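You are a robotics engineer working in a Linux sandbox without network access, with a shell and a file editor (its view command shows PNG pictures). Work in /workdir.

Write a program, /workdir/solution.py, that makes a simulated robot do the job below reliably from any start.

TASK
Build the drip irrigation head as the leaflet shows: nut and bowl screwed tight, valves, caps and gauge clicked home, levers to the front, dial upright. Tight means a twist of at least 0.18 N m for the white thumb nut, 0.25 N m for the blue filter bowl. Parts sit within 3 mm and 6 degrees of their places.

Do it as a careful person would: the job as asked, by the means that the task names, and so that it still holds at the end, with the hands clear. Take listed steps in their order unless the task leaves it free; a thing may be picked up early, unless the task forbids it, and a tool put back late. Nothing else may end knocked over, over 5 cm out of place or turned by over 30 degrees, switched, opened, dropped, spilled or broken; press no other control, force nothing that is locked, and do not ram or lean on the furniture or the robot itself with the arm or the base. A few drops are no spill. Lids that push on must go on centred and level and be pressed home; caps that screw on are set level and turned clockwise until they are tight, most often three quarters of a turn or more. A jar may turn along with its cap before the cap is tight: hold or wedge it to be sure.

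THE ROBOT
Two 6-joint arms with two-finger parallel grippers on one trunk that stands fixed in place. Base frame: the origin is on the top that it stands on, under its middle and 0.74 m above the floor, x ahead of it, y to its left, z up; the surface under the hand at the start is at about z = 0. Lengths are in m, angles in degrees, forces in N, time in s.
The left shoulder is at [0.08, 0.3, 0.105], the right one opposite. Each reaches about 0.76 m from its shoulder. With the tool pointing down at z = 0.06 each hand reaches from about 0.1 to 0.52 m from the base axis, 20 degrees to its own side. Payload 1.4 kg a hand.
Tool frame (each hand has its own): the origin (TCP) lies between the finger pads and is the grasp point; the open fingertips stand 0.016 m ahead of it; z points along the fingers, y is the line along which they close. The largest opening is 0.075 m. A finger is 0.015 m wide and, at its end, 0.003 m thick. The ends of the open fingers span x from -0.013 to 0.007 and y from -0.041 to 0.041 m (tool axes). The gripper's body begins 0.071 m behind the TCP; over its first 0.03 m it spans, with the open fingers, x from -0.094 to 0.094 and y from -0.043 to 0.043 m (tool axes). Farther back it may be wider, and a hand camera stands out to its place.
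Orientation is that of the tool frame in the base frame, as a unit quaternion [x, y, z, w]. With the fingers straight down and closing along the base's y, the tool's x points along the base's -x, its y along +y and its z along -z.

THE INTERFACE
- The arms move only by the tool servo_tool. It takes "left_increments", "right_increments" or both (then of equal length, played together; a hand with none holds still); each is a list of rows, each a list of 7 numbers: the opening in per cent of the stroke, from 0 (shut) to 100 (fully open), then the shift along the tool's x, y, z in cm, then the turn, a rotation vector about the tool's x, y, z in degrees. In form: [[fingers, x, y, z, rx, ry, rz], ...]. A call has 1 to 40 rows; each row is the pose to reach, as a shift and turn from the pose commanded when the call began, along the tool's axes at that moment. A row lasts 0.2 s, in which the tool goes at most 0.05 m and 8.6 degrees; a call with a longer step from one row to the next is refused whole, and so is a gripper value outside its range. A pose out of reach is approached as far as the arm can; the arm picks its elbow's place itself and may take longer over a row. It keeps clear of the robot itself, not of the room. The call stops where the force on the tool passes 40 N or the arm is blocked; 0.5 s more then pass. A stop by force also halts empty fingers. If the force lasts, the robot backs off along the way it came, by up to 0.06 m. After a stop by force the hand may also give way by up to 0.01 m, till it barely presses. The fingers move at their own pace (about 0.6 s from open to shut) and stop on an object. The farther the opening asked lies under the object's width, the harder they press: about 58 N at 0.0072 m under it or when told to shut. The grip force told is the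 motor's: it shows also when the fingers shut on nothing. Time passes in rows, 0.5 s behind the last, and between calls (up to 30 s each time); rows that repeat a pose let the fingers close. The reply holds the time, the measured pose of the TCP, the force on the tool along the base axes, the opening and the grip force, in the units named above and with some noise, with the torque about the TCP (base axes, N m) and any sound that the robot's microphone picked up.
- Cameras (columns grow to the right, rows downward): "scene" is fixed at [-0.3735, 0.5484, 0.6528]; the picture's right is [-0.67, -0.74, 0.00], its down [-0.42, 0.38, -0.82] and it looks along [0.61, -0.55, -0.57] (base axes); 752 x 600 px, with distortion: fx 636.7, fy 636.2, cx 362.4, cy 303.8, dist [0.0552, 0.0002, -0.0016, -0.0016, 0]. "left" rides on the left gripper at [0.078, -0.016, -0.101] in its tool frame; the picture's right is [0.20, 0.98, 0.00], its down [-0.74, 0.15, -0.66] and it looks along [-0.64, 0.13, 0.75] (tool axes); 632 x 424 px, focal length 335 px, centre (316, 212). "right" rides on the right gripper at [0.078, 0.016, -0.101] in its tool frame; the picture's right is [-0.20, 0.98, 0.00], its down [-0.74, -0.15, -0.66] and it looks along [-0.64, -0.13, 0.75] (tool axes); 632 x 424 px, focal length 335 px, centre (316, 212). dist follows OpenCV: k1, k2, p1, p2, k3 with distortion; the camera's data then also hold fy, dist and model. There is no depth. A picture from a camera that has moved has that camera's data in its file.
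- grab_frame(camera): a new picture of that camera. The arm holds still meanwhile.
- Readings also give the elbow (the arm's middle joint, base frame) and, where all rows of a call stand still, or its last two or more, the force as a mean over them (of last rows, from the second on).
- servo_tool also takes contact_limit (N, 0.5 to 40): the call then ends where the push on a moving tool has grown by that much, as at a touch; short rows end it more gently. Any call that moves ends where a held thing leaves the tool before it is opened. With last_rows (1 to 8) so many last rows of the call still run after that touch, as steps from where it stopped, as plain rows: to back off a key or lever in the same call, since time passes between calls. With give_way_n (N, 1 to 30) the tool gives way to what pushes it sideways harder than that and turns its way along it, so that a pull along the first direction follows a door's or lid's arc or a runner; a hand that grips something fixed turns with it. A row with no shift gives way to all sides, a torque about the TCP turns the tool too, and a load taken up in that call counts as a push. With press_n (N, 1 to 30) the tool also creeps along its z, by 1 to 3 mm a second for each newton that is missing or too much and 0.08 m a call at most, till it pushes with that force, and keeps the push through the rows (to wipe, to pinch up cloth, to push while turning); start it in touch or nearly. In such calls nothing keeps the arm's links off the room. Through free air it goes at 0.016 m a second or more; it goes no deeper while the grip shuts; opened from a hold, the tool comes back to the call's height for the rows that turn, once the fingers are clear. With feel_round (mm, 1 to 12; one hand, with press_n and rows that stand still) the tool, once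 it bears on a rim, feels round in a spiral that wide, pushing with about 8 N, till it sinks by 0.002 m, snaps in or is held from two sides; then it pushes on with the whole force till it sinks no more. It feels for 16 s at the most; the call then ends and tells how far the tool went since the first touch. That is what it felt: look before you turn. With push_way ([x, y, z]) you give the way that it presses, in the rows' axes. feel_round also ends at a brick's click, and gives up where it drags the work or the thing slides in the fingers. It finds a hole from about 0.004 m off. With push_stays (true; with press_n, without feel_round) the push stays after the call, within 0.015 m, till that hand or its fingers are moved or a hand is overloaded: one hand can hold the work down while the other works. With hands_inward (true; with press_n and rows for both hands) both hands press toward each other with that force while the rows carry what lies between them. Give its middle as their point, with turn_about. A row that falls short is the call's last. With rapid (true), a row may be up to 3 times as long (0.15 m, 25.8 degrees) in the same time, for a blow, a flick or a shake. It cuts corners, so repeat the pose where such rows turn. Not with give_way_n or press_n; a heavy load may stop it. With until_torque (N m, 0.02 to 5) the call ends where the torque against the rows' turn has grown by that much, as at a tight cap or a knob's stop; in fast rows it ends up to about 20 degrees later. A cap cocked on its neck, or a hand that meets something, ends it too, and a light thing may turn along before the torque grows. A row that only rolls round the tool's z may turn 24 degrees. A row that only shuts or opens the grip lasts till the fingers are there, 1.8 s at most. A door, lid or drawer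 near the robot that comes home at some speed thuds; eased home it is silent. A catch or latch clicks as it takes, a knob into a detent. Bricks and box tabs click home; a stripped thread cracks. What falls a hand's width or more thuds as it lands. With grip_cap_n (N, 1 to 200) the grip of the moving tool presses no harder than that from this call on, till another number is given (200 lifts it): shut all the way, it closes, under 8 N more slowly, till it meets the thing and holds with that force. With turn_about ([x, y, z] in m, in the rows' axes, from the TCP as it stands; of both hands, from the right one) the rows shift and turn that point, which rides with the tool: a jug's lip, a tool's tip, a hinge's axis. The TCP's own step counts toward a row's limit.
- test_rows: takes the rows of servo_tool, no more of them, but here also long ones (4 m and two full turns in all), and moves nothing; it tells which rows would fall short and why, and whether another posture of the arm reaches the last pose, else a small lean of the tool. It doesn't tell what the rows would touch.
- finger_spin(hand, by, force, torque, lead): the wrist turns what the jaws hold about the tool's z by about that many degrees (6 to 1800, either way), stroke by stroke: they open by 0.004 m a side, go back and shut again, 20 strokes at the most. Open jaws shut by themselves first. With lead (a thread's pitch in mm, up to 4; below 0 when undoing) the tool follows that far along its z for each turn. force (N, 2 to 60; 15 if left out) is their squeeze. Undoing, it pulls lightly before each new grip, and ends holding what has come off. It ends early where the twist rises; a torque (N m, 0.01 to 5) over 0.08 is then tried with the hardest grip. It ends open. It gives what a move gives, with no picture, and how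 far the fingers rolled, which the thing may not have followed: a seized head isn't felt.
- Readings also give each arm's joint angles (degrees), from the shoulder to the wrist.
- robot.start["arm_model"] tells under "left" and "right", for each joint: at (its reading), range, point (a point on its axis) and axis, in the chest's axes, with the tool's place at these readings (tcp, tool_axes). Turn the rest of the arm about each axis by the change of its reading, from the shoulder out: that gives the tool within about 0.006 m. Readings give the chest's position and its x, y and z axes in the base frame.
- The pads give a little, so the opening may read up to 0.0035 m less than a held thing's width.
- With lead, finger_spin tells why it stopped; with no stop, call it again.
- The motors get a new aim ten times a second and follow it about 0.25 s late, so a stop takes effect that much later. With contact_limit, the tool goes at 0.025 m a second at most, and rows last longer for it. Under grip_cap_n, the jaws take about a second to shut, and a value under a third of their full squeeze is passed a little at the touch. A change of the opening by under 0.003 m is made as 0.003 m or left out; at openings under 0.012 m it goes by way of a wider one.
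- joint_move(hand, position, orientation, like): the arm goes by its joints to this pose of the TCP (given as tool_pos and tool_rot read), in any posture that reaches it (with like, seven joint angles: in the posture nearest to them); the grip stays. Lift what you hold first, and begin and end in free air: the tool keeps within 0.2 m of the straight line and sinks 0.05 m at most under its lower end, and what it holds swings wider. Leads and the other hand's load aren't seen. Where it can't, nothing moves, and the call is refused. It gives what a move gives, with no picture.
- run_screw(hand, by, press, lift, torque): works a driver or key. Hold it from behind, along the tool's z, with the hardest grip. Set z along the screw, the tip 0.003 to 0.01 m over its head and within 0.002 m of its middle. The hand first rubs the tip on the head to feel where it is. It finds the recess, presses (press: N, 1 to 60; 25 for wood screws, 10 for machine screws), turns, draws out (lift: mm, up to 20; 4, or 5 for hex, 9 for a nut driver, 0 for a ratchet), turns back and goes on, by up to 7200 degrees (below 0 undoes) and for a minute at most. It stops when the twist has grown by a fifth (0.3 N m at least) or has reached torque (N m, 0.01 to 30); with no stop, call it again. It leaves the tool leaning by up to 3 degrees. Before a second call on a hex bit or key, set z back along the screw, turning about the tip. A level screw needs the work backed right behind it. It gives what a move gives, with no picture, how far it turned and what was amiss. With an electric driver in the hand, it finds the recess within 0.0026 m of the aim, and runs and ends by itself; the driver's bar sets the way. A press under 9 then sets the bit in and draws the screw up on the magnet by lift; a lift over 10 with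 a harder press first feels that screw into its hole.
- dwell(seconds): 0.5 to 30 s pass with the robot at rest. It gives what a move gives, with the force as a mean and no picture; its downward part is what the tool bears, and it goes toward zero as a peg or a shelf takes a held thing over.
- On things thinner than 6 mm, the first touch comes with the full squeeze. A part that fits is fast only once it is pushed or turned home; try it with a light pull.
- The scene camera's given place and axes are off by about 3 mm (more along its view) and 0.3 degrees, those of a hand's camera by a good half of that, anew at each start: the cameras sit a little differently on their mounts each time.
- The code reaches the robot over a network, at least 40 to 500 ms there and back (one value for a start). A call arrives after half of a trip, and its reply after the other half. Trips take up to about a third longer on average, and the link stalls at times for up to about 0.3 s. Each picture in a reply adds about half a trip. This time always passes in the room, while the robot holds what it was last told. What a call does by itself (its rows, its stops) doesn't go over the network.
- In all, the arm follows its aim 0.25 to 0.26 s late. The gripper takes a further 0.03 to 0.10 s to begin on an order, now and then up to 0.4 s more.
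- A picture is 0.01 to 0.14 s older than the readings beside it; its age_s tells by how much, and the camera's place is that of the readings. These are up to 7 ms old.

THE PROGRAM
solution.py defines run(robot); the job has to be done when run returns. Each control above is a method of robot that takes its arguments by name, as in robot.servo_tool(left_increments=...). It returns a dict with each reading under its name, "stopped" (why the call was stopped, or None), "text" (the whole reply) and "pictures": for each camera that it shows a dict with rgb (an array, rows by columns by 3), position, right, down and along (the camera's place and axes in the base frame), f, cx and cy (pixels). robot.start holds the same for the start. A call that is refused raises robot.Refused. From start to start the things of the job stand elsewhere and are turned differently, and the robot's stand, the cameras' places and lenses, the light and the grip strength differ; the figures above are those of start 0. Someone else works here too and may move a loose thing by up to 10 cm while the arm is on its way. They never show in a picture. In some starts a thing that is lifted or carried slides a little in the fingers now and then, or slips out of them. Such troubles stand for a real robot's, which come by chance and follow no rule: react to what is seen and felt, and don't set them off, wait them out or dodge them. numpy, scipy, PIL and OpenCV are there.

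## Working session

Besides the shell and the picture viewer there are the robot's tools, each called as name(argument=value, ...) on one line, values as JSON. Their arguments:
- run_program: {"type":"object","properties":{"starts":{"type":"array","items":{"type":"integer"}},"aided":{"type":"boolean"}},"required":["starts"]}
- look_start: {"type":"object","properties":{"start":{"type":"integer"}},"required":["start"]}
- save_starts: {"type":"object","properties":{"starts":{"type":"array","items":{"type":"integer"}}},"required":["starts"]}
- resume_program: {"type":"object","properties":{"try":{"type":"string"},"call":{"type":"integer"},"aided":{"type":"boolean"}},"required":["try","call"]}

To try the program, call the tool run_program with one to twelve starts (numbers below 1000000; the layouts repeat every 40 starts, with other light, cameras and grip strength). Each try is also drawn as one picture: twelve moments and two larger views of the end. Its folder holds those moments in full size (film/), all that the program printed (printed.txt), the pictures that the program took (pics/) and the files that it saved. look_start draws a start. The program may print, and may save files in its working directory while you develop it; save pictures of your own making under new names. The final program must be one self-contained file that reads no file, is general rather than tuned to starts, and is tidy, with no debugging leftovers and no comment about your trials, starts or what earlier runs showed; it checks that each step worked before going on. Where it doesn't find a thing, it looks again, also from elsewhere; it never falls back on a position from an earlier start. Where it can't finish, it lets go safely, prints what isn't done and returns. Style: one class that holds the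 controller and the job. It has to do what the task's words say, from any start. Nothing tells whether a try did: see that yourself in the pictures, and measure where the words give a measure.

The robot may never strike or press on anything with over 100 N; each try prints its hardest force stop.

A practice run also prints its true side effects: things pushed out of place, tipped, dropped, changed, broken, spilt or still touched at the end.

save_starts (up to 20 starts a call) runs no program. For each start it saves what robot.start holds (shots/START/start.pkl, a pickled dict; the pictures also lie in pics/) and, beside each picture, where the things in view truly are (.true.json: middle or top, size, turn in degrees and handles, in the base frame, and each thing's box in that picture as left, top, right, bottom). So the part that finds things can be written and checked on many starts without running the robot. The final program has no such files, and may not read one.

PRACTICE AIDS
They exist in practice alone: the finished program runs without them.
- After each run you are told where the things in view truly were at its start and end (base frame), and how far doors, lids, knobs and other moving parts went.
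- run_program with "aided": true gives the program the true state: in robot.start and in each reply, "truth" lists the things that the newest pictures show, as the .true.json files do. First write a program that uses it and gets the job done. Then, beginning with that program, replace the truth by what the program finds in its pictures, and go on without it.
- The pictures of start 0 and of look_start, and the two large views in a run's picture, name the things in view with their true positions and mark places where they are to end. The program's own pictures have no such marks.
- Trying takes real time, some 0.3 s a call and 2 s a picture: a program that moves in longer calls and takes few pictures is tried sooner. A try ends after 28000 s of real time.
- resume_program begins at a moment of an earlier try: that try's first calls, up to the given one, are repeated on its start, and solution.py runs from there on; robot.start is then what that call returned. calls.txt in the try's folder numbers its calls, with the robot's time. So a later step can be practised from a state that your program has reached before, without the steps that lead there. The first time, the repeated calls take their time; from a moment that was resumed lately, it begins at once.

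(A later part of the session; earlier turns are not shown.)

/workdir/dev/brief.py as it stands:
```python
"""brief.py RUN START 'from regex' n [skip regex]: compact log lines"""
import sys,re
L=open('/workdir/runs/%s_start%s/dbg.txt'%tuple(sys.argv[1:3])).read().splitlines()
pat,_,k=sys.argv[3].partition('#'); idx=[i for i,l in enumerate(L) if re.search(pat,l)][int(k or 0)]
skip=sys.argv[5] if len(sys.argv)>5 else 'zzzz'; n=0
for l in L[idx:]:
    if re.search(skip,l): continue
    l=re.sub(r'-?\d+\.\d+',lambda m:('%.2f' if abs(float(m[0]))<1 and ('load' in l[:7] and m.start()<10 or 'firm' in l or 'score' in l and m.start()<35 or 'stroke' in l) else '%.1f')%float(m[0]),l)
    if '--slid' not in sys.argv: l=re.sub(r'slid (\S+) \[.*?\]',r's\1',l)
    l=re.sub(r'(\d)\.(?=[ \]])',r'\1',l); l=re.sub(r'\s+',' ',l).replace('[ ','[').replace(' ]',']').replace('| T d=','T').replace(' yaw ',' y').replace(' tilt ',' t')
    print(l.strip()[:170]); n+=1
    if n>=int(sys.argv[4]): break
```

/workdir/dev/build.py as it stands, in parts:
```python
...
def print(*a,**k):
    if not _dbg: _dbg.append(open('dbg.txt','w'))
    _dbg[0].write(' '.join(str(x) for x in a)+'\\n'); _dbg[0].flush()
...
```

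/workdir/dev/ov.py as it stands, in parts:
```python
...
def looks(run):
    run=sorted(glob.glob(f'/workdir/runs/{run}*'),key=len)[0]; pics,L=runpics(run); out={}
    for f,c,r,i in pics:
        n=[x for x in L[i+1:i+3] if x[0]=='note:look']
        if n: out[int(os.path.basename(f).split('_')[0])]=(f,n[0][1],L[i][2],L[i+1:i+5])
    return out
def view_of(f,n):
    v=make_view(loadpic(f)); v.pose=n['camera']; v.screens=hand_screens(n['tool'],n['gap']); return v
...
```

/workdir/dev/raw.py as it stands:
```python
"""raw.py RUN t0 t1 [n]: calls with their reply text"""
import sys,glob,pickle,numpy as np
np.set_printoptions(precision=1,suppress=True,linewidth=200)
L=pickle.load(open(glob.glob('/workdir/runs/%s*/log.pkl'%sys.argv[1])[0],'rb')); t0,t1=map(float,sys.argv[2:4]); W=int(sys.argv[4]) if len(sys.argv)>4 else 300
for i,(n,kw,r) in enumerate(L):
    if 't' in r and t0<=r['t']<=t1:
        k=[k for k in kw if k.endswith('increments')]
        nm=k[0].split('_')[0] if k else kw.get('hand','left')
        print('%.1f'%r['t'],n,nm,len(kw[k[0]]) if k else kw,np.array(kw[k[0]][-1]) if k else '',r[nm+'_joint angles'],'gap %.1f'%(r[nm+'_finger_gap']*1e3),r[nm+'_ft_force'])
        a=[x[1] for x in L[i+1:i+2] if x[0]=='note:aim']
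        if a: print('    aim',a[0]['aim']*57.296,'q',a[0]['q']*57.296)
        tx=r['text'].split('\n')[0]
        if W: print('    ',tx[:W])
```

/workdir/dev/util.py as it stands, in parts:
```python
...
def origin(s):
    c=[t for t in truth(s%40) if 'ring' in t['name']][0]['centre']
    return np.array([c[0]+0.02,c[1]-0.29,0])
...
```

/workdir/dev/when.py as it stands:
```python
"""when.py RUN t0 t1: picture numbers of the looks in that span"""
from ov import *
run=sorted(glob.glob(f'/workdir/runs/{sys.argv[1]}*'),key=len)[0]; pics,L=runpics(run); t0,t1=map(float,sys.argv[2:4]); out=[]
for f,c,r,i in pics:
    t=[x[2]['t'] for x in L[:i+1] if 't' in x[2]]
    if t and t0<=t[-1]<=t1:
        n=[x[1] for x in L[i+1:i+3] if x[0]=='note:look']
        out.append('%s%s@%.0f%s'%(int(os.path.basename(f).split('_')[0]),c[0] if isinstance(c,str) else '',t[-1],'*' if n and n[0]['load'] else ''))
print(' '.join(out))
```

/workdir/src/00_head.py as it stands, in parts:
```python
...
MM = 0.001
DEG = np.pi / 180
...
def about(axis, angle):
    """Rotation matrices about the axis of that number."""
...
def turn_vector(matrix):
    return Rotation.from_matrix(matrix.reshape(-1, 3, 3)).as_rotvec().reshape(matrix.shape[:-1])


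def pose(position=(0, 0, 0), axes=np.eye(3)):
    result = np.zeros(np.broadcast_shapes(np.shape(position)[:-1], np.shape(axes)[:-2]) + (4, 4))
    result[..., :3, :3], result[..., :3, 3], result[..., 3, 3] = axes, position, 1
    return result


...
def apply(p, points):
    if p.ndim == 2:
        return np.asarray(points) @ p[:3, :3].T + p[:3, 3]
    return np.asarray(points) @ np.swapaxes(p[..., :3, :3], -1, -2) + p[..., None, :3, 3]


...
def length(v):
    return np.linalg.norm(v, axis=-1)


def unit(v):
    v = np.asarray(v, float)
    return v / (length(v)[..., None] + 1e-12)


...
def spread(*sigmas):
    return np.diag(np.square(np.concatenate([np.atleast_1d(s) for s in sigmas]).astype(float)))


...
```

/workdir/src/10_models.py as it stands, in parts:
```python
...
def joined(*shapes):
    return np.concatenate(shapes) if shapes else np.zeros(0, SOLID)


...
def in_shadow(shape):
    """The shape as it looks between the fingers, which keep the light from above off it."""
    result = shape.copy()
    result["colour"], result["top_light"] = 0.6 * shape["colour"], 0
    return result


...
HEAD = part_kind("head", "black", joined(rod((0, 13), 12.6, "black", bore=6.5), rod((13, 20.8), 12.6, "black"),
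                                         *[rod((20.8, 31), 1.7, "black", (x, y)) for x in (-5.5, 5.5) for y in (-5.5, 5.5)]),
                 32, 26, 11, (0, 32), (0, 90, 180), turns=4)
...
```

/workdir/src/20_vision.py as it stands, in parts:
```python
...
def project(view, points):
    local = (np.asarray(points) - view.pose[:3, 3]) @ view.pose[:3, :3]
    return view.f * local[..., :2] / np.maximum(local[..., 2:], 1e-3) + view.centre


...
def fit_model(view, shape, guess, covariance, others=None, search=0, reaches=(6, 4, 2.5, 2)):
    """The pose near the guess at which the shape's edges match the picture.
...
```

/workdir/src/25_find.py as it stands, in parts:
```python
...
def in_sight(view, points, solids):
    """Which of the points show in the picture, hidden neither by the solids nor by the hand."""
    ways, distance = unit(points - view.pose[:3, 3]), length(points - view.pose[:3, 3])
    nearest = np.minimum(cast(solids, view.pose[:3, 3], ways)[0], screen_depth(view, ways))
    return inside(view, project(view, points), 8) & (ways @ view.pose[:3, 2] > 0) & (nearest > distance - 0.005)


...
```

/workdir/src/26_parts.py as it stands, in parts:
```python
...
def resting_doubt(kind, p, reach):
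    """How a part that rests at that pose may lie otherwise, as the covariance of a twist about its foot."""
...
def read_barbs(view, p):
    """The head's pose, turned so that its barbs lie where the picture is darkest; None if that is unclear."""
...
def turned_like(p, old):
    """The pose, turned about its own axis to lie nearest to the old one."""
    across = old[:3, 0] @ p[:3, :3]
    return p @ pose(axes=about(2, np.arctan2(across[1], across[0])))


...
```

```bash
cd /workdir; grep -n -B4 -A1 "passed its limit" runs/030_start{90,93,108}/dbg.txt | cut -d/ -f2- | cut -c1-175; python3 dev/brief.py 030 95 '== pack#3' 26 'look left score 0.00|look right score 0.00|over rim'
```

```text
030_start90/dbg.txt-188-  to final [ 268.14 -188.69   46.  ] lean 1
030_start90/dbg.txt-189-  load 0.60 1.3 [ 0.63 -0.54  0.04  0.03  0.07 -0.39] slid 0.61 [ 0.65 -0.5  -0.22  0.02 -0.12 -0.44] | T d=[ 1. -0. -0.] yaw -89 tilt 3 z 62
030_start90/dbg.txt-190-  over rim 58 [ 0.22 -0.65 16.23  0.58 -1.32  0.36]
030_start90/dbg.txt-191-  sunk 0 [-0.51 -0.79  7.69  0.31 -0.58 -0.18] 6.4 | T d=[-1. -0.  8.] yaw -90 tilt 2 z 53
030_start90/dbg.txt:192:    ! 1319.0 stopped in row 3 (right hand): the force on the tool passed its limit at 40 N (the readings are from after the stop); the commanded pose i
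030_start90/dbg.txt-193-  pushed 32 [ 1.  -0.1  3.3] [ 268.05 -189.47   43.88] | T d=[-0.  1.  0.] yaw -90 tilt 2 z 43
--
030_start93/dbg.txt-199-  to final [228.34   6.34  46.  ] lean 7
030_start93/dbg.txt-200-  load 0.56 1.1 [ 1.03  0.4  -0.07 -0.17  0.87 -0.85] slid 0.56 [ 1.12  0.43 -0.02 -0.2   1.04 -0.83] | T d=[ 0.  0. -1.] yaw -90 tilt 2 z 64
030_start93/dbg.txt-201-  over rim 58 [-0.93 -1.08 18.48  1.04 -0.94  0.62]
030_start93/dbg.txt-202-  sunk 0 [-0.27  0.5   4.39  0.34 -0.24  0.37] 8.899999999999999 | T d=[-0. -0.  4.] yaw -90 tilt 1 z 50
030_start93/dbg.txt:203:    ! 1105.9 stopped in row 3 (right hand): the force on the tool passed its limit at 40 N (the readings are from after the stop); the commanded pose i
030_start93/dbg.txt-204-  pushed 28 [-0.5 -0.4  1.2] [228.2    6.88  43.49] | T d=[ 0. -1.  1.] yaw -91 tilt 0 z 44
--
030_start108/dbg.txt-19-  load 0.74 2.6 [ 0.6  -0.21  1.34  0.17 -2.02 -0.16] slid 0.75 [ 0.36  0.04  1.89 -0.27 -2.28 -0.02] | T d=[0. 0. 0.] yaw -163 tilt 1 z 154
030_start108/dbg.txt-20-  to final [273.02  67.4   68.  ] lean 3
030_start108/dbg.txt-21-  down [-0.61  1.4   1.3  -0.32 -0.18 -0.14] 3.8 | T d=[0. 1. 2.] yaw -164 tilt 1 z 70
030_start108/dbg.txt-22-  ring 0.38 0.83 n 154 tilt 19 high -53 z 64.2 | T d=[ 0.  1. 14.] yaw -164 tilt 16 z 54
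030_start108/dbg.txt:23:    ! 190.3 stopped in row 11 (left hand): the force on the tool passed its limit at 40 N (the readings are from after the stop); the commanded pose is
030_start108/dbg.txt-24-  ring pressed left False [ 1.91 -2.09  7.13 -0.   -0.19 -0.5 ] [ 2.4 -0.7 -0.2] | T d=[ 0. -0. -0.] yaw -163 tilt 0 z 50
== pack t 301 cpu 18 wall 276
seen pack q 4.2 turn_known True T[0 -1 -1] y175 t0 z 0
plan left 5.2 lean 30 change [-2.6 2.6 1.3 0.1 0.9 -0.3]
Trouble: the left arm fell short.
seen pack q 3.5 turn_known True T[0 -1 -0] y175 t0 z 0
plan left 3.8 lean 5 change [-1.0 0.2 3.0 -0 0.5 0.0]
at grasp [-0.0 0.3 -0.8 -0 -0.7 -0.3] 1.0
load 0.64 2.3 [0.0 0.9 0.6 -0.3 -1.5 -0.0] s0.7 T[0 -1 1] y-81 t1 z 152
to final [272.5 363.0 114] lean 6
sunk 0 [-0.3 0.9 18.6 0.2 -0.3 0.2] -0.2 T[1 1 19] y-81 t2 z 132
load 0.58 1.8 [0.3 0.8 0.3 -0.2 -0.8 -0.0] s0.6 T[-0 0 0] y-81 t3 z 128
sunk 0 [-0.7 -0.1 -1.9 0.2 -0.0 -0.2] 0.3 T[0 1 -1] y-81 t1 z 112
down [-0.7 -0.1 -1.9 0.2 -0.0 -0.2] 1.6 T[0 1 -1] y-81 t1 z 112
inspect pack score 0.36 n 83 [0.45 -0.3 -11.9 1.3 -0.5 -0] T[0 -1 -14] y-81 t0 z 100
Trouble: the pack does not sit right.
seen pack q 0.4 turn_known True T[0 -1 -14] y-81 t0 z 100
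Trouble: the pack is not where it was seen.
seen pack q 4.5 turn_known True T[0 0 1] y-79 t0 z 0
plan left 4.6 lean 30 change [-1.5 1.2 0.3 -0.3 -0.5 0.4]
at grasp [-1.0 -0.1 -3.0 -0.1 0.2 -0.4] 4.5
load 0.74 2.4 [0.5 0.8 1.2 0.0 -0.7 -0] s0.8 T[-0 -0 0] y-94 t1 z 147
to final [272.5 363.0 114] lean 29
sunk 0 [0.5 0.3 17.5 -0.1 -0.2 -0.1] -0.2 T[0 -1 -14] y-81 t0 z 100
load 0.60 2.3 [0.4 0.7 1.2 -0.2 -0.9 0.1] s0.6 T[0 0 -0] y-92 t2 z 129
sunk 0 [-0.3 -0.5 0.4 0.0 -0.5 -0.1] 0.8 T[0 -0 1] y-92 t0 z 115
down [-0.3 -0.5 0.4 0.0 -0.5 -0.1] 1.1 T[0 -0 1] y-92 t0 z 115
```

```bash
cd /workdir; python3 dev/brief.py 030 95 '== yellow' 24 'look left score 0.00|look right score 0.00' --slid;  python3 dev/brief.py 030 95 '== head#2' 60 'look left score 0.00|look right score 0.00|over rim'
```

```text
== yellow valve t 1152 cpu 32 wall 1385
seen yellow valve q 2.8 turn_known True T[0 -0 -0] y-90 t0 z 8
plan right 2.9 lean 9 change [-5.8 2.7 -6.2 0.5 1.5 0.1]
at grasp [0.8 -0.3 1.5 0.1 -1 -0] 0.3
load 0.07 0.7 [-0.1 -0.2 -0.1 -0.3 -0.0 -2.2] slid 0.7 [10.2 0.1 18.6 0.7 1.0 3.9] T[-5 -1 -20] y-93 t1 z 58
! 1180.1 stopped in row 7 (right hand): the held thing left the tool; the commanded pose is now the measured one None [-0.6 -0.8 -0.4]
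Trouble: the yellow valve slipped out of the fingers.
seen yellow valve q 2.7 turn_known True T[-1 0 0] y140 t90 z -7
plan left 33.2 lean 6 change [7.7 -0.4 0.5 1.1 1.4 0.6]
at grasp [-0.5 -0.1 14.3 0.3 -0.5 -0.3] 8.1
Trouble: the fingers stand on something at the yellow valve.
seen yellow valve q 2.7 turn_known True T[-1 1 1] y140 t90 z -7
plan left 35.1 lean 5 change [-0.2 4.8 -14.4 0.4 -0.2 0.4]
at grasp [0.9 0.0 14.9 -1.4 -0.8 0.2] 8.4
Trouble: the fingers stand on something at the yellow valve.
seen yellow valve q 2.9 turn_known True T[-0 1 1] y140 t90 z -7
plan left 36.0 lean 10 change [-0.7 1.3 -14.8 2.6 2.3 0.2]
at grasp [-0.3 0.6 15.0 -1 -0.8 -0.2] 8.9
Trouble: the fingers stand on something at the yellow valve.
seen yellow valve q 3.8 turn_known True T[-1 1 1] y140 t90 z -7
plan left 37.0 lean 27 change [-1.8 -1.4 -16.7 3.6 0.2 2.3]
at grasp [-1.9 1.0 7.2 -0.3 -0.4 -0.1] 7.3
Trouble: the fingers stand on something at the yellow valve.
GAVE UP yellow valve
== head t 1433 cpu 60 wall 1759
look left score 0.84 n 10 reach 6 surprise 1.0 moved [0 -0 0 0 0 0]
seen head q 4.0 turn_known True T[0 -0 -0] y-123 t90 z 0
plan left 10.9 lean 50 change [8.6 -3.0 1.5 1.6 -0.0 1.8]
at grasp [0.9 -1.3 1.9 -0.5 -0.1 -0.0] 1.2
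load 0.65 1.0 [0.8 0.1 0.0 0.0 -0.1 0.0] s0.7 T[-0 1 -2] y89 t2 z 44
to spare [402.2 142.8 21.3] lean 40
down [3.0 -2.1 1.4 -0.8 -0.3 0.5] 2.7 T[4 -2 1] y81 t0 z 22
seen head q 0.6 turn_known True T[4 -2 1] y81 t0 z 22
Trouble: the head is not where it was seen.
seen head q 2.8 turn_known False T[1 1 0] y25 t90 z 0
plan left 14.7 lean 3 change [8.0 -6.5 5.6 -0.6 -2.0 1.9]
at grasp [0.5 0.5 -1.6 0.3 0.5 -0.4] -1.2
load 0.74 1.7 [0.9 0.5 0.3 0.2 0.7 -0.3] s0.8 T[0 0 -0] y35 t87 z 24
to spare [148.9 588.2 12.6] lean 2
down [-0.8 -0.8 0.2 0.1 -0.2 -0.2] 6.4 T[0 -1 1] y-3 t88 z 0
seen head q 3.7 turn_known True T[0 0 0] y85 t89 z -3
plan left 9.3 lean 32 change [-2.8 -2.5 -3.5 -0.4 -2.6 0.3]
at grasp [-3.4 1.9 0.5 2.5 0.3 0.1] 0.0
load 0.52 2.3 [-1.1 -0.3 -1.4 -0.0 0.3 0.0] s0.5 T[2 -2 -0] y115 t2 z 54
to spare [402.2 142.8 21.3] lean 55
down [14.8 9.6 -0.6 -3.4 -0.5 1.6] 11.5 T[18 11 1] y118 t2 z 22
seen head q 0.6 turn_known True T[43 28 -24] y82 t89 z -5
Trouble: the head is not where it was seen.
look left score 0.27 n 64 reach 6 surprise 1.9 moved [0 -0 -0 0 0 0]
seen head q 3.7 turn_known True T[1 1 -0] y112 t0 z 0
plan left 1.7 lean 0 change [-0.2 5.0 1.7 0.4 0.2 4.8]
at grasp [-2.1 2.1 0.4 0.5 0.5 -0.2] 2.3
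load 0.79 2.2 [-1.1 0.7 -0.6 0.2 -1 -0.1] s0.8 T[-0 -1 -1] y93 t2 z 124
to final [272.1 104.0 102] lean 1
load 0.70 2.1 [-1.1 0.6 -0.5 0.2 -0.7 -0.0] s0.7 T[-0 -1 -1] y91 t1 z 108
sunk 0 [0.7 -0.2 -4.0 0.4 0.2 0.1] 0.7 T[0 1 -5] y91 t1 z 97
pushed 44 [-1.1 2.5 24.6] [266.2 103.7 64.2] T[2 3 3] y92 t4 z 66
Trouble: the head did not click home.
load 0.82 2.2 [-1.3 0.5 -0.4 0.3 -0.9 -0.0] s0.8 T[1 1 -0] y-179 t1 z 129
to final [272.1 104.0 102] lean 1
load 0.86 2.2 [-1.4 0.6 -0.3 0 -1.0 0.0] s0.9 T[1 1 -1] y180 t1 z 116
sunk 0 [1.5 -1.2 0.3 -0.2 -0.1 0.2] 0.8 T[2 -1 -0] y179 t0 z 102
pushed 44 [-0.1 -1.1 15.6] [285.2 104.1 57.1] T[0 0 1] y179 t2 z 58
Trouble: the head did not click home.
load 0.80 2.8 [-2.0 0.5 -0.6 -0.4 -0.7 0.1] s0.8 T[2 1 -1] y146 t1 z 24
to spare [132.1 63.2 0] lean 1
down [-0.2 2.2 0.5 0.7 0.5 -0.1] 6.6 T[1 3 0] y144 t1 z 0
seen head q 4.0 turn_known True T[1 0 -0] y145 t0 z 0
plan left 0.9 lean 0 change [1.3 -0.5 1.6 -0.8 -0 6.8]
at grasp [1.5 1.2 -2.3 0.1 0.5 0.1] 0.2
load 0.82 1.5 [-0.5 0.7 -0.2 -0.1 -0.7 -0.1] s0.8 T[1 0 -0] y-179 t1 z 130
to final [272.1 104.0 102] lean 1
load 0.84 1.4 [-0.5 0.7 -0.1 -0.1 -0.4 0.0] s0.8 T[0 0 -0] y-179 t1 z 115
sunk 0 [1.6 -0.1 -1.1 -0.3 0.0 0.4] 0.7 T[2 1 -1] y180 t0 z 101
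pushed 44 [0.7 3.1 20] [275.6 101.4 69.2] T[1 3 2] y178 t1 z 70
Trouble: the head did not click home.
GAVE UP head
load 0.81 1.4 [-0.4 0.6 -0.1 -0.2 -0.4 0.1] s0.8 T[1 0 -0] y179 t1 z 22
to spare [132.1 63.2 0] lean 1
down [0.5 1.4 -0.0 0.6 0.4 -0.1] 7.7 T[1 2 0] y-179 t1 z 0
== head t 1776 cpu 77 wall 2136
seen head q 3.5 turn_known True T[0 0 -0] y-179 t0 z 0
plan left 1.0 lean 0 change [-0.3 0.6 -6.1 1.0 0.7 0.4]
at grasp [-0.6 0.7 -1.9 0.4 0.4 -0.9] 0.0
```

```bash
cd /workdir; python3 dev/raw.py 030_start95 1165 1182 0 | grep -v aim; cd dev; export OMP_NUM_THREADS=1; python3 when.py 030_start95 1160 1260; python3 when.py 030_start84 1095 1125; python3 held.py 030 2>&1 | tail -22 | cut -c1-200
```

```text
1165.2 servo_tool right 3 [49.3 -0.1  0.1  0.  -0.1 -0.2 -0.2] [31.7, 24.9, 0.0, 83.3, 57.3, 89.3, 5.1] gap 37.0 [0.4, -0.5, 1.5]
1166.5 servo_tool right 3 [49.3 -0.1  0.1  0.  -0.1 -0.2 -0.1] [31.7, 24.9, 0.0, 83.4, 56.7, 89.3, 5.1] gap 37.0 [1.4, 0.6, 0.9]
1167.9 servo_tool right 3 [49.3  0.5  0.  -0.1  0.1  1.2 -0.1] [31.8, 24.9, 0.0, 83.7, 56.9, 89.3, 5.1] gap 37.0 [-0.6, -1.6, 1.2]
1169.6 servo_tool right 5 [49.3 -0.2 -0.1  1.6  0.1  0.8  0.1] [31.7, 26.4, 0.0, 83.9, 56.2, 89.2, 5.1] gap 37.0 [-1.3, -0.6, 1.5]
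1171.6 servo_tool right 5 [0. 0. 0. 0. 0. 0. 0.] [31.8, 26.4, 0.0, 83.9, 56.2, 89.3, 5.2] gap 22.0 [-1.2, -1.6, 2.5]
1173.7 servo_tool right 7 [ 0.  -1.3  0.1 -4.8 -0.2 -2.4 -0. ] [31.8, 26.2, 0.0, 77.1, 62.3, 89.3, 5.1] gap 10.3 [-0.4, -0.5, -2.8]
1176.9 servo_tool right 12 [ 0.   3.2 24.  -2.4 -1.6  2.7  0.1] [63.3, 44.8, 0.0, 37.0, 83.9, 93.8, 35.4] gap 10.3 [-4.4, -8.0, -3.2]
1180.1 servo_tool right 14 [  0.   -3.3 -24.2   2.2  -0.4  -1.2  -5. ] [47.0, 27.8, 0.0, 55.1, 74.2, 91.5, 18.6] gap 0.0 [-0.6, -0.8, -0.4]
1181.5 servo_tool right 2 [26.7  0.   0.   0.   0.   0.   0. ] [47.0, 27.8, 0.0, 55.1, 74.2, 91.5, 18.6] gap 20.0 [-1.8, -1.8, -1.5]
535r@1161 544r@1177* 549r@1186 553l@1201 562l@1219 571l@1236 577l@1255
514r@1103* 520r@1112* 525r@1120 527r@1123
bowl 29 d mean [-0.4  0.1 -0.6] mad [1.8 0.8 1. ] dt [0.6 1.6]
red valve 21 d mean [0.2 0.4 0.5] mad [0.8 0.6 0.4] dt [0.6 1.1]
blue valve 20 d mean [-0.4  0.1  0.6] mad [0.6 0.4 0.5] dt [0.4 0.7]
yellow valve 22 d mean [-0.1  0.   0.3] mad [0.9 0.6 0.4] dt [0.8 1.2]
green valve 22 d mean [0.1 0.  0.6] mad [0.9 0.6 0.6] dt [0.4 1.1]
ring 12 d mean [-0.3  0.1  0.7] mad [1.2 0.3 0.7] dt [0.7 1.8]
pack 96 d mean [ 0.7  0.  -0.1] mad [0.8 0.8 0.7] dt [0.4 0.9]
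gauge 34 d mean [-0.  -0.1  0.6] mad [1.1 0.6 0.9] dt [0.5 1.2]
head 94 d mean [-0.2  0.1  0.3] mad [0.8 0.7 0.9] dt [0.5 1.6]
nut 24 d mean [ 0.3 -0.1 -0.8] mad [0.6 0.6 0.5] dt [0.1 0.4]
cap 22 d mean [-0.5 -0.   0.8] mad [1.4 0.9 0.4] dt [0.3 0.8]
030_start100 627.3 bowl True [-0.6  1.5 -4. ] 1 1
030_start102 663.7 bowl True [-3.  -1.4  2.4] 1 3
030_start84 1111.7 red valve False [ 4.6  0.4 19. ] 6 8
030_start93 917.4 cap True [-8.6  0.3  1.9] 2 2
```

```bash
cd /workdir/dev; cat > slips.py <<'EOF'
"""slips.py RUN..: calls in which the gap of a closed grip changed"""
import sys,glob,pickle,numpy as np
for pat in sys.argv[1:]:
  for f in sorted(glob.glob('/workdir/runs/%s*/log.pkl'%pat)):
    try: L=pickle.load(open(f,'rb'))
    except Exception: continue
    st={}; picks=0
    for n,kw,r in L:
        if n!='servo_tool' or 't' not in r: continue
        nm=[k for k in kw if k.endswith('increments')][0].split('_')[0]; op=kw[nm+'_increments'][-1][0]; g=r[nm+'_finger_gap']*1e3; z=r[nm+'_tool_pos'][2]*1e3
        if op>0: st.pop(nm,None); continue
        if nm not in st: st[nm]=dict(g=g,z=z,k=0,t=r['t']); picks+=1; continue
        s=st[nm]; s['k']+=1
        if abs(g-s['g'])>2.5 or 'left the tool' in r['text']:
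            print(f.split('/')[-2],'t %.0f call %d after grip (%.0fs), gap %.1f->%.1f, z %.0f->%.0f'%(r['t'],s['k'],r['t']-s['t'],s['g'],g,s['z'],z),'left' if 'left the tool' in r['text'] else '',r.get('heard') or ''); s['g']=g
EOF
python3 slips.py 01 02 03
```

```text
011_start13 t 38 call 1 after grip (2s), gap 58.1->47.3, z 32->59 left 
011_start13 t 41 call 2 after grip (5s), gap 47.3->0.0, z 32->171  
013_start1 t 37 call 1 after grip (2s), gap 58.6->44.6, z 24->51 left 
013_start1 t 40 call 2 after grip (6s), gap 44.6->0.0, z 24->170  
013_start13 t 38 call 1 after grip (2s), gap 58.1->42.7, z 27->56 left 
013_start13 t 42 call 2 after grip (5s), gap 42.7->0.0, z 27->169  
014_start1 t 39 call 1 after grip (2s), gap 58.3->45.3, z 26->53 left 
014_start1 t 40 call 2 after grip (3s), gap 45.3->21.1, z 26->53  
014_start1 t 57 call 1 after grip (2s), gap 58.3->44.0, z 25->59 left 
014_start1 t 59 call 2 after grip (3s), gap 44.0->20.1, z 25->59  
014_start1 t 76 call 1 after grip (2s), gap 57.3->10.2, z 25->56 left 
014_start1 t 77 call 2 after grip (4s), gap 10.2->0.0, z 25->55  
014_start13 t 39 call 1 after grip (2s), gap 58.3->41.3, z 27->56 left 
014_start13 t 40 call 2 after grip (3s), gap 41.3->23.3, z 27->56  
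014_start13 t 52 call 1 after grip (2s), gap 57.8->36.5, z 27->58 left 
014_start13 t 54 call 2 after grip (4s), gap 36.5->15.6, z 27->58  
014_start13 t 76 call 2 after grip (5s), gap 58.8->0.0, z 31->179  
015_start1 t 54 call 8 after grip (16s), gap 58.0->26.4, z 21->38 left 
015_start1 t 80 call 7 after grip (10s), gap 44.3->26.7, z 31->40 left 
016_start0 t 56 call 5 after grip (14s), gap 58.0->43.5, z 20->31  
016_start0 t 59 call 7 after grip (17s), gap 43.5->0.0, z 20->46 left 
016_start3 t 52 call 6 after grip (14s), gap 58.4->42.2, z 16->35 left 
016_start5 t 45 call 2 after grip (8s), gap 58.0->34.6, z 30->37 left 
017_start2 t 37 call 1 after grip (2s), gap 3.7->0.0, z 38->66 left 
018_start9 t 94 call 1 after grip (4s), gap 47.8->0.0, z 143->142 left 
020_start21 t 410 call 5 after grip (13s), gap 56.3->52.6, z 124->125  
020_start21 t 438 call 6 after grip (16s), gap 56.2->51.7, z 124->126  
026_start42 t 856 call 9 after grip (26s), gap 34.5->0.0, z 152->152 left 
030_start107 t 630 call 9 after grip (24s), gap 34.8->0.0, z 146->145 left 
030_start84 t 1100 call 1 after grip (2s), gap 21.8->10.0, z 66->92  
030_start84 t 1114 call 8 after grip (16s), gap 10.0->0.0, z 66->126 left 
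030_start95 t 1174 call 1 after grip (2s), gap 22.0->10.3, z 69->101  
030_start95 t 1180 call 3 after grip (8s), gap 10.3->0.0, z 69->191 left 
```

```bash
cd /workdir/dev; export OMP_NUM_THREADS=1; python3 when.py 030_start102 1330 1560; python3 when.py 030_start97 1350 1500; python3 when.py 030_start99 1290 1480; python3 when.py 030_start90 1560 1850; python3 when.py 030_start103 1295 1330; python3 ov.py /tmp/a.png 2 1.1 030_start95:553o,577o; cd ..; S='look left score 0.00|look right score 0.00|over rim|sunk|at grasp'; python3 dev/brief.py 030 102 '== head#3' 32 "$S"; python3 dev/brief.py 030 97 '== head#3' 24 "$S"
```

```text
682r@1337 692r@1357* 699r@1371 707r@1386* 716r@1402 718r@1404 720r@1407 722r@1409 724r@1413 726r@1416 728r@1419 730r@1422 732r@1424 734r@1427 737r@1431 739r@1434 741r@1437 743r@1440 745r@1442 747r@1446 749r@1449 751r@1451 753r@1454 755r@1457 757r@1460 759r@1463 761r@1466 763r@1468 765r@1470 767r@1473 769r@1476 771r@1478 773r@1481 775r@1485 777r@1487 779r@1490 781r@1492 783r@1495 785r@1498 787r@1502 789r@1504 792r@1507 794r@1510 796r@1512 799r@1519 808r@1534* 812r@1539*
741r@1355 748r@1370* 755r@1381 762r@1396* 770r@1408 772r@1412 774r@1415 776r@1418 778r@1420 780r@1422 782r@1425 784r@1428 786r@1431 788r@1433 790r@1435 792r@1438 794r@1440 796r@1442 798r@1445 800r@1449 802r@1451 804r@1454 806r@1456 808r@1458 810r@1462 818r@1476* 824r@1482*
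700l@1302 713l@1325* 724l@1342 728l@1350 730l@1352 732l@1356 734l@1358 736l@1360 738l@1362 740l@1367 742l@1369 745l@1373 747l@1378 749l@1382 751l@1388 753l@1390 756r@1401 758r@1403 760r@1406 762r@1410 764r@1414 766r@1418 769l@1428 771l@1430 773l@1434 775l@1437 777l@1442 788l@1457* 793l@1463*
690r@1580 692r@1584 702r@1608* 714r@1630 722r@1647* 727r@1655* 741r@1684 747r@1700* 757r@1722 764r@1740* 771r@1755 774r@1762 776r@1770 778r@1774 780r@1777 782r@1780 784r@1784 786r@1788 788r@1791 790r@1795 803r@1818* 806r@1823*
655r@1305
== head t 1327 cpu 49 wall 1923
look right score 0.41 n 43 reach 6 surprise 2.4 moved [0 -0 0 0 0 0]
seen head q 4.0 turn_known False T[-0 -0 -1] y-153 t90 z 0
plan right 27.1 lean 41 change [-1.9 2.7 0.0 0.5 0.1 -0.3]
look right score 0.97 n 20 reach 6 surprise 0.8 moved [-0 0 0 0 0 0]
load 0.77 2.2 [-0.6 0.3 -0.9 0.4 1.1 -0.6] s0.8 T[2 -1 -1] y179 t90 z 19
to spare [271.4 -375.4 12.6] lean 1
down [-0.5 -0.2 1.1 -0.5 -0.3 0.1] 6.1 T[0 -0 0] y178 t91 z -6
look right score 0.65 n 46 reach 6 surprise 0.7 moved [0 0 0 0 0 0]
seen head q 3.9 turn_known False T[1 -1 -1] y180 t89 z -5
plan right 8.8 lean 33 change [-0.5 1.9 -1.0 -2.4 0.1 0.4]
load 0.58 1.4 [0.5 0.3 0.5 0.1 0.8 -0.2] s0.6 T[-0 0 0] y-142 t4 z 49
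to spare [391.1 -255.9 21.3] lean 56
down [0.5 -0.7 0.2 0.1 -0.6 -0.5] 4.8 T[1 1 1] y-142 t2 z 22
seen head q 3.4 turn_known False T[-0 -0 0] y-142 t0 z 22
plan right 2.9 lean 3 change [-58.6 110.5 126.8 -23.3 -23.3 39.0]
look right score 0.39 n 59 reach 6 surprise 1.7 moved [0 0 0 0 0 0]
seen head q 3.4 turn_known False T[-0 0 0] y-142 t0 z 22
plan right 1.8 lean 3 change [-106.1 -194 167.9 -3.5 -23.1 5.7]
seen head q 3.4 turn_known False T[-0 1 0] y-142 t0 z 22
plan right 1.4 lean 3 change [-118.5 -125.8 112.6 -5.8 -9.6 5.8]
seen head q 3.6 turn_known False T[-0 0 -0] y-142 t0 z 22
plan right 2.6 lean 2 change [-82.4 45.7 169.8 -22.3 -26.3 32.5]
Trouble: the head does not stay in view.
seen head q 3.3 turn_known False T[-0 -0 0] y-142 t0 z 22
plan right 2.0 lean 3 change [-155.7 -102.5 139.4 -15.4 -25.0 -11.1]
seen head q 3.4 turn_known False T[-0 0 -0] y-142 t0 z 22
plan right 1.9 lean 3 change [-111.4 69.1 104.5 -9.3 -25.0 7.7]
seen head q 3.3 turn_known False T[-0 -1 -0] y-142 t0 z 22
plan right 2.3 lean 3 change [-69.8 -183.1 125.1 13.1 -27.3 -11.0]
seen head q 3.4 turn_known False T[0 1 -0] y-142 t0 z 22
look right score 0.42 n 57 reach 6 surprise 1.7 moved [0 0 -0 0 0 0]
== head t 1348 cpu 51 wall 1864
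seen head q 4.6 turn_known False T[0 1 -0] y-117 t90 z 0
plan right 14.0 lean 4 change [-1.0 -2.5 -0.5 1.3 -0.5 -0.7]
look right score 0.69 n 40 reach 6 surprise 1.2 moved [0 0 -0 0 0 0]
load 0.72 1.6 [0.3 0.6 -0.4 0.1 0.5 -0.3] s0.7 T[-1 -0 -0] y49 t89 z 25
to spare [268.6 -346.1 12.6] lean 1
down [-1.6 -0 0.8 0.2 0.1 -0.3] 7.8 T[-2 1 0] y44 t89 z -1
seen head q 3.1 turn_known False T[1 -0 -0] y30 t90 z -4
plan right 9.1 lean 34 change [-2.9 -5.8 -1.7 -1.8 -5.5 0]
load 0.37 1.0 [0.2 -0.4 -0.2 -0.1 0.5 0.0] s0.4 T[-2 -1 1] y-132 t1 z 46
to spare [396.3 -256.7 21.3] lean 56
down [-0.4 1.0 -0.6 0.0 0.4 -0.3] 3.7 T[-2 -0 1] y-132 t1 z 22
seen head q 3.0 turn_known False T[-0 -1 1] y-132 t0 z 22
plan right 1.8 lean 2 change [-94.6 -8.0 137.4 -3.8 -23.2 8.0]
seen head q 3.2 turn_known False T[-1 -1 1] y-132 t0 z 22
plan right 2.6 lean 1 change [-100.0 79.9 153.6 0.3 -31.9 23.8]
seen head q 3.3 turn_known False T[0 -1 1] y-132 t0 z 22
plan right 1.7 lean 2 change [-148.1 -157.5 128.8 -16.0 -13.5 4.9]
seen head q 3.3 turn_known False T[-1 -1 0] y-132 t0 z 22
plan right 2.3 lean 2 change [-51.3 -93.2 186.8 -25 -25.6 16.4]
Trouble: the head does not stay in view.
seen head q 3.8 turn_known True T[-1 -0 0] y-132 t0 z 22
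plan right 1.2 lean 2 change [-6.5 1.1 3.0 -1.7 0.1 -2.3]
load 0.62 1.1 [0.1 0.2 -0.2 0.2 -0.9 -0.0] s0.6 T[0 -0 0] y-88 t1 z 127
```

View /tmp/a.png

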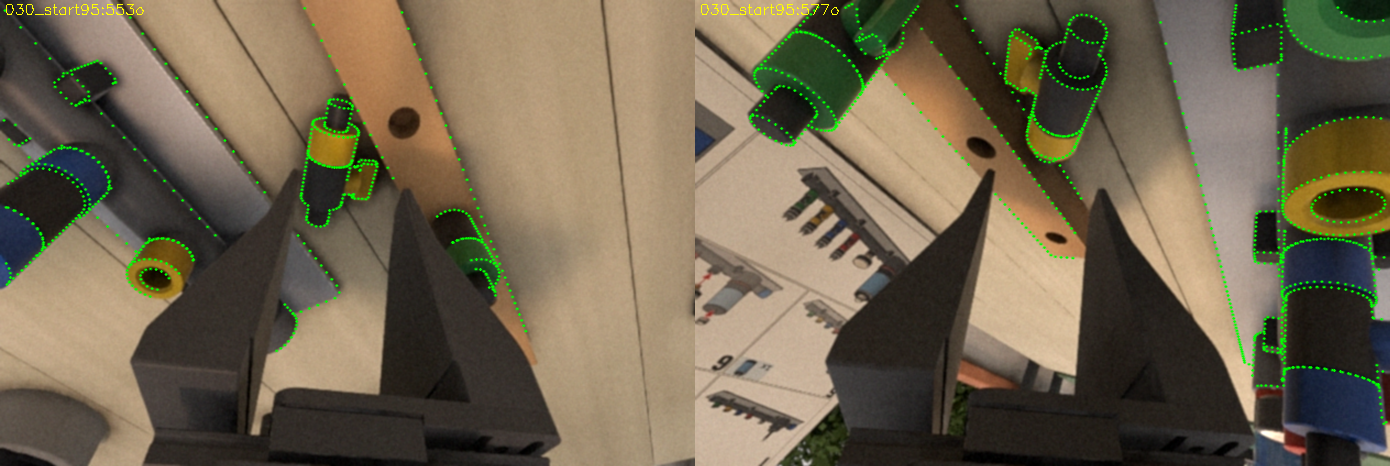

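```bash
cd /workdir/dev; export OMP_NUM_THREADS=1; cat > t.py <<'EOF'
from state import *
ims=[]
for name,pics in (('030_start97',(770,780,790,810)),('030_start102',(716,726,737,799)),('030_start99',(724,734,745,777)),('030_start90',(771,774,784,790))):
    Ls=looks(name)
    for p in pics:
        f,n,r,_=Ls[p]; v=view_of(f,n)
        c=[P for k,P,ft in n['parts'] if k=='head' and not ft and P[2,2]>0.9]
        if not c: ims.append(np.zeros((300,300,3),np.uint8)); continue
        P=min(c,key=lambda P:length(P[:3,3]-n['tool'][:3,3])); fit=fit_model(v,HEAD.shape,P,resting_doubt(HEAD,P,3*MM),joined(),10,(6,4,2.5,2)); P=fit.pose; v.lead=-1
        t=read_barbs(v,P); px=project(v,apply(P,HEAD.middle)); s=v.f*0.024/length(P[:3,3]-v.pose[:3,3])
        M=np.array([[150/s,0,150-px[0]*150/s],[0,150/s,150-px[1]*150/s]])
        im=cv2.warpAffine(np.uint8(np.clip(255*(v.image/160)**0.7,0,255))[:,:,::-1],M,(300,300),flags=cv2.INTER_CUBIC)
        cv2.putText(im,'%s:%d lead %.2f sc %.2f'%(name[9:],p,v.lead,fit.score),(4,14),0,0.5,(0,255,255),1); ims.append(im)
cv2.imwrite('/tmp/a.png',np.vstack([np.hstack(ims[k:k+4]) for k in range(0,16,4)]))
EOF
python3 t.py
```

```text
(no output)
```

View /tmp/a.png

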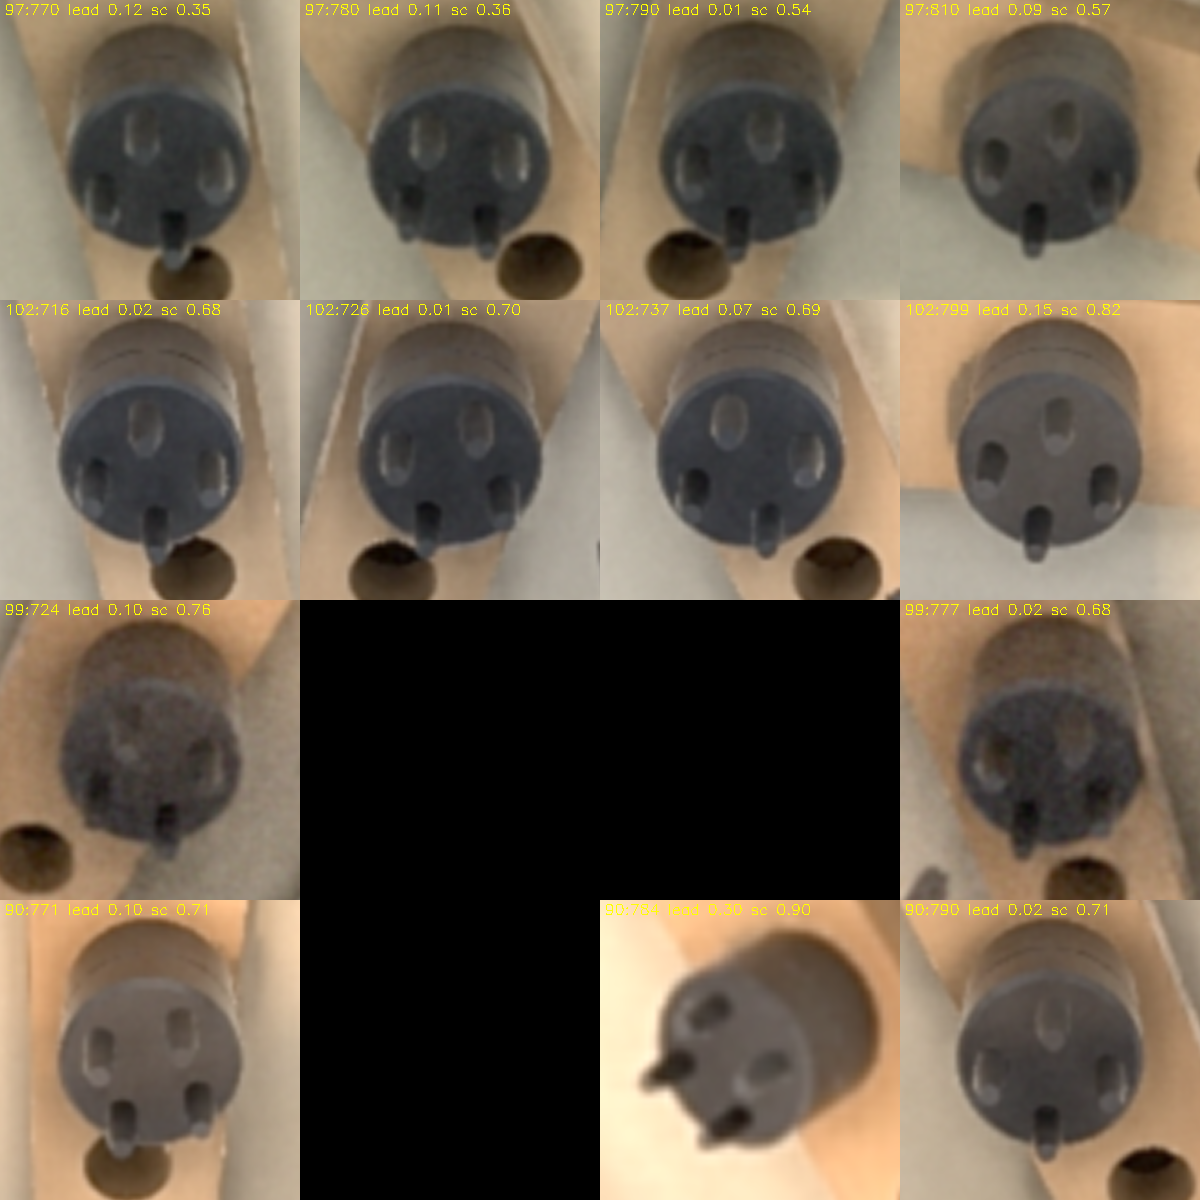

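```bash
cd /workdir/dev; export OMP_NUM_THREADS=1; cat > barbset.py <<'EOF'
from ov import *
out=[]
for run in sorted(glob.glob('/workdir/runs/030_*')+glob.glob('/workdir/runs/026_*')):
    try: Ls=looks(os.path.basename(run))
    except Exception as e: print(run,e); continue
    st=pickle.load(open(run+'/log.pkl','rb'))[0][2]['truth']; o=origin(int(run.split('start')[1]))
    for p,(f,n,r,_) in Ls.items():
        v=None
        for t in r.get('truth') or []:
            if 'head' not in t['name'] or t['tilt']>12: continue
            c=apply(n['bench'],np.array(t['centre'])-o); d=n['camera'][:3,3]-c
            if length(d)>0.24 or unit(d)[2]<0.5: continue
            v=v or view_of(f,n)
            held=n['load'] is not None and n['load'][0]=='head' and length(apply(n['tool']@n['load'][1],HEAD.middle)-c)<0.01
            yaw=(t['yaw']+90)*DEG+turn_vector(n['bench'][:3,:3])[2]
            P=pose(c-HEAD.middle,about(2,yaw)) if not held else turned_like(n['tool']@n['load'][1],pose(axes=about(2,yaw)))
            if not in_sight(v,apply(P,np.array([[0,0,0.03]])),joined()).all(): continue
            body=HEAD.shape[:2]
            fit=fit_model(v,in_shadow(body) if held else body,P,spread([1.5*MM,1.5*MM,0.7*MM],[1*DEG,1*DEG,1e-4]),joined(),6,(4,2.5,2))
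            if fit.score<0.4: continue
            px=project(v,apply(fit.pose,HEAD.middle)); x0,y0=np.clip(px.astype(int)-70,0,v.size-140)
            w=SimpleNamespace(**{k:x for k,x in vars(v).items() if not isinstance(x,np.ndarray) or x.size<1000}); w.crop=(x0,y0,v.image[y0:y0+140,x0:x0+140].astype(np.float16))
            out.append(dict(run=os.path.basename(run),pic=p,view=w,pose=fit.pose,held=held,dist=length(d),z=t['foot_top_z'][0],score=fit.score))
pickle.dump(out,open('barbs.pkl','wb')); print(len(out),sum(o['held'] for o in out))
EOF
time python3 barbset.py; sed -n 1,75p ../src/20_vision.py
```

```text
# ---------------------------------------------------------------- pictures and models in them

def make_view(picture):
    """A picture freed of lens distortion, with its pinhole camera."""
    rgb = np.ascontiguousarray(picture["rgb"]).astype(np.uint8)
    f, cx, cy = picture["f"], picture["cx"], picture["cy"]
    if picture.get("dist") is not None:
        lens = np.array([[f, 0, cx], [0, picture.get("fy", f), cy], [0, 0, 1.0]])
        ideal = np.array([[f, 0, cx], [0, f, cy], [0, 0, 1.0]])
        maps = cv2.initUndistortRectifyMap(lens, np.array(picture["dist"], float), None, ideal,
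                                           rgb.shape[1::-1], cv2.CV_32FC1)
        rgb = cv2.remap(rgb, *maps, cv2.INTER_CUBIC, borderMode=cv2.BORDER_REPLICATE)
    axes = np.array([picture["right"], picture["down"], picture["along"]], float).T
    axes = Rotation.from_matrix(axes).as_matrix()
    return SimpleNamespace(image=cv2.GaussianBlur(rgb.astype(np.float32), (0, 0), 0.6), f=f,
                           centre=np.array([cx, cy]), size=np.array(rgb.shape[1::-1]),
                           pose=pose(picture["position"], axes), screens=[], steps={})


def project(view, points):
    local = (np.asarray(points) - view.pose[:3, 3]) @ view.pose[:3, :3]
    return view.f * local[..., :2] / np.maximum(local[..., 2:], 1e-3) + view.centre


def rays(view, pixels):
    flat = (np.asarray(pixels) - view.centre) / view.f
    return unit(np.concatenate([flat, np.ones_like(flat[..., :1])], -1)) @ view.pose[:3, :3].T


def on_plane(view, pixels, height):
    way = rays(view, pixels)
    eye = view.pose[:3, 3]
    return eye + way * ((height - eye[2]) / np.minimum(way[..., 2:], -1e-3))


def inside(view, pixels, margin=3):
    return ((pixels >= margin) & (pixels < view.size - 1 - margin)).all(-1)


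def sample(image, pixels):
    grid = pixels.reshape(len(pixels), -1, 2).astype(np.float32)
    values = cv2.remap(image, grid[..., 0], grid[..., 1], cv2.INTER_LINEAR, borderMode=cv2.BORDER_REPLICATE)
    return values.reshape(pixels.shape[:-1] + image.shape[2:])


def cast(solids, eye, ways):
    """Distance, number of the solid (-1 for the bench) and colour that each ray meets first."""
    depth = np.where(ways[:, 2] < 0, (-0.0005 - eye[2]) / np.minimum(ways[:, 2], -1e-6), 9.0)
    which = np.full(len(ways), -1)
    colour = np.tile(np.array(COLOURS["bench"], float), (len(ways), 1))
    to = solids["centre"] - eye
    along = ways @ to.T
    ray, solid = np.nonzero((to * to).sum(1) - along ** 2 < (solids["half"] ** 2).sum(1))
    if not len(ray):
        return depth, which, colour
    axes, half = solids["axes"][solid], solids["half"][solid]
    start = np.einsum("ni,nij->nj", -to, solids["axes"])[solid]
    way = np.einsum("ni,nij->nj", ways[ray], axes) + 1e-12
    entries = (-np.sign(way) * half - start) / way
    leave = ((np.sign(way) * half - start) / way).min(1)
    face = entries.argmax(1)
    enter = entries.max(1)
    normal = -np.sign(way) * np.eye(3)[face]
    a = (way[:, :2] ** 2).sum(1)
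    nearest = -(start[:, :2] * way[:, :2]).sum(1) / a
    miss = ((start[:, :2] + nearest[:, None] * way[:, :2]) ** 2).sum(1)
    is_round = solids["round"][solid]
    chord = np.sqrt(np.maximum(half[:, 0] ** 2 - miss, 0) / a)
    wall = is_round & (nearest - chord >= enter)
    enter = np.where(wall, nearest - chord, enter)
    leave = np.where(is_round, np.minimum(leave, nearest + chord), leave)
    chord = np.sqrt(np.maximum(solids["bore"][solid] ** 2 - miss, 0) / a)
    in_bore = np.abs(enter - nearest) < chord
    enter = np.where(in_bore, nearest + chord, enter)bash:  9601 Killed                     python3 barbset.py

real	1m36.264s
user	0m22.531s
sys	0m30.533s
```

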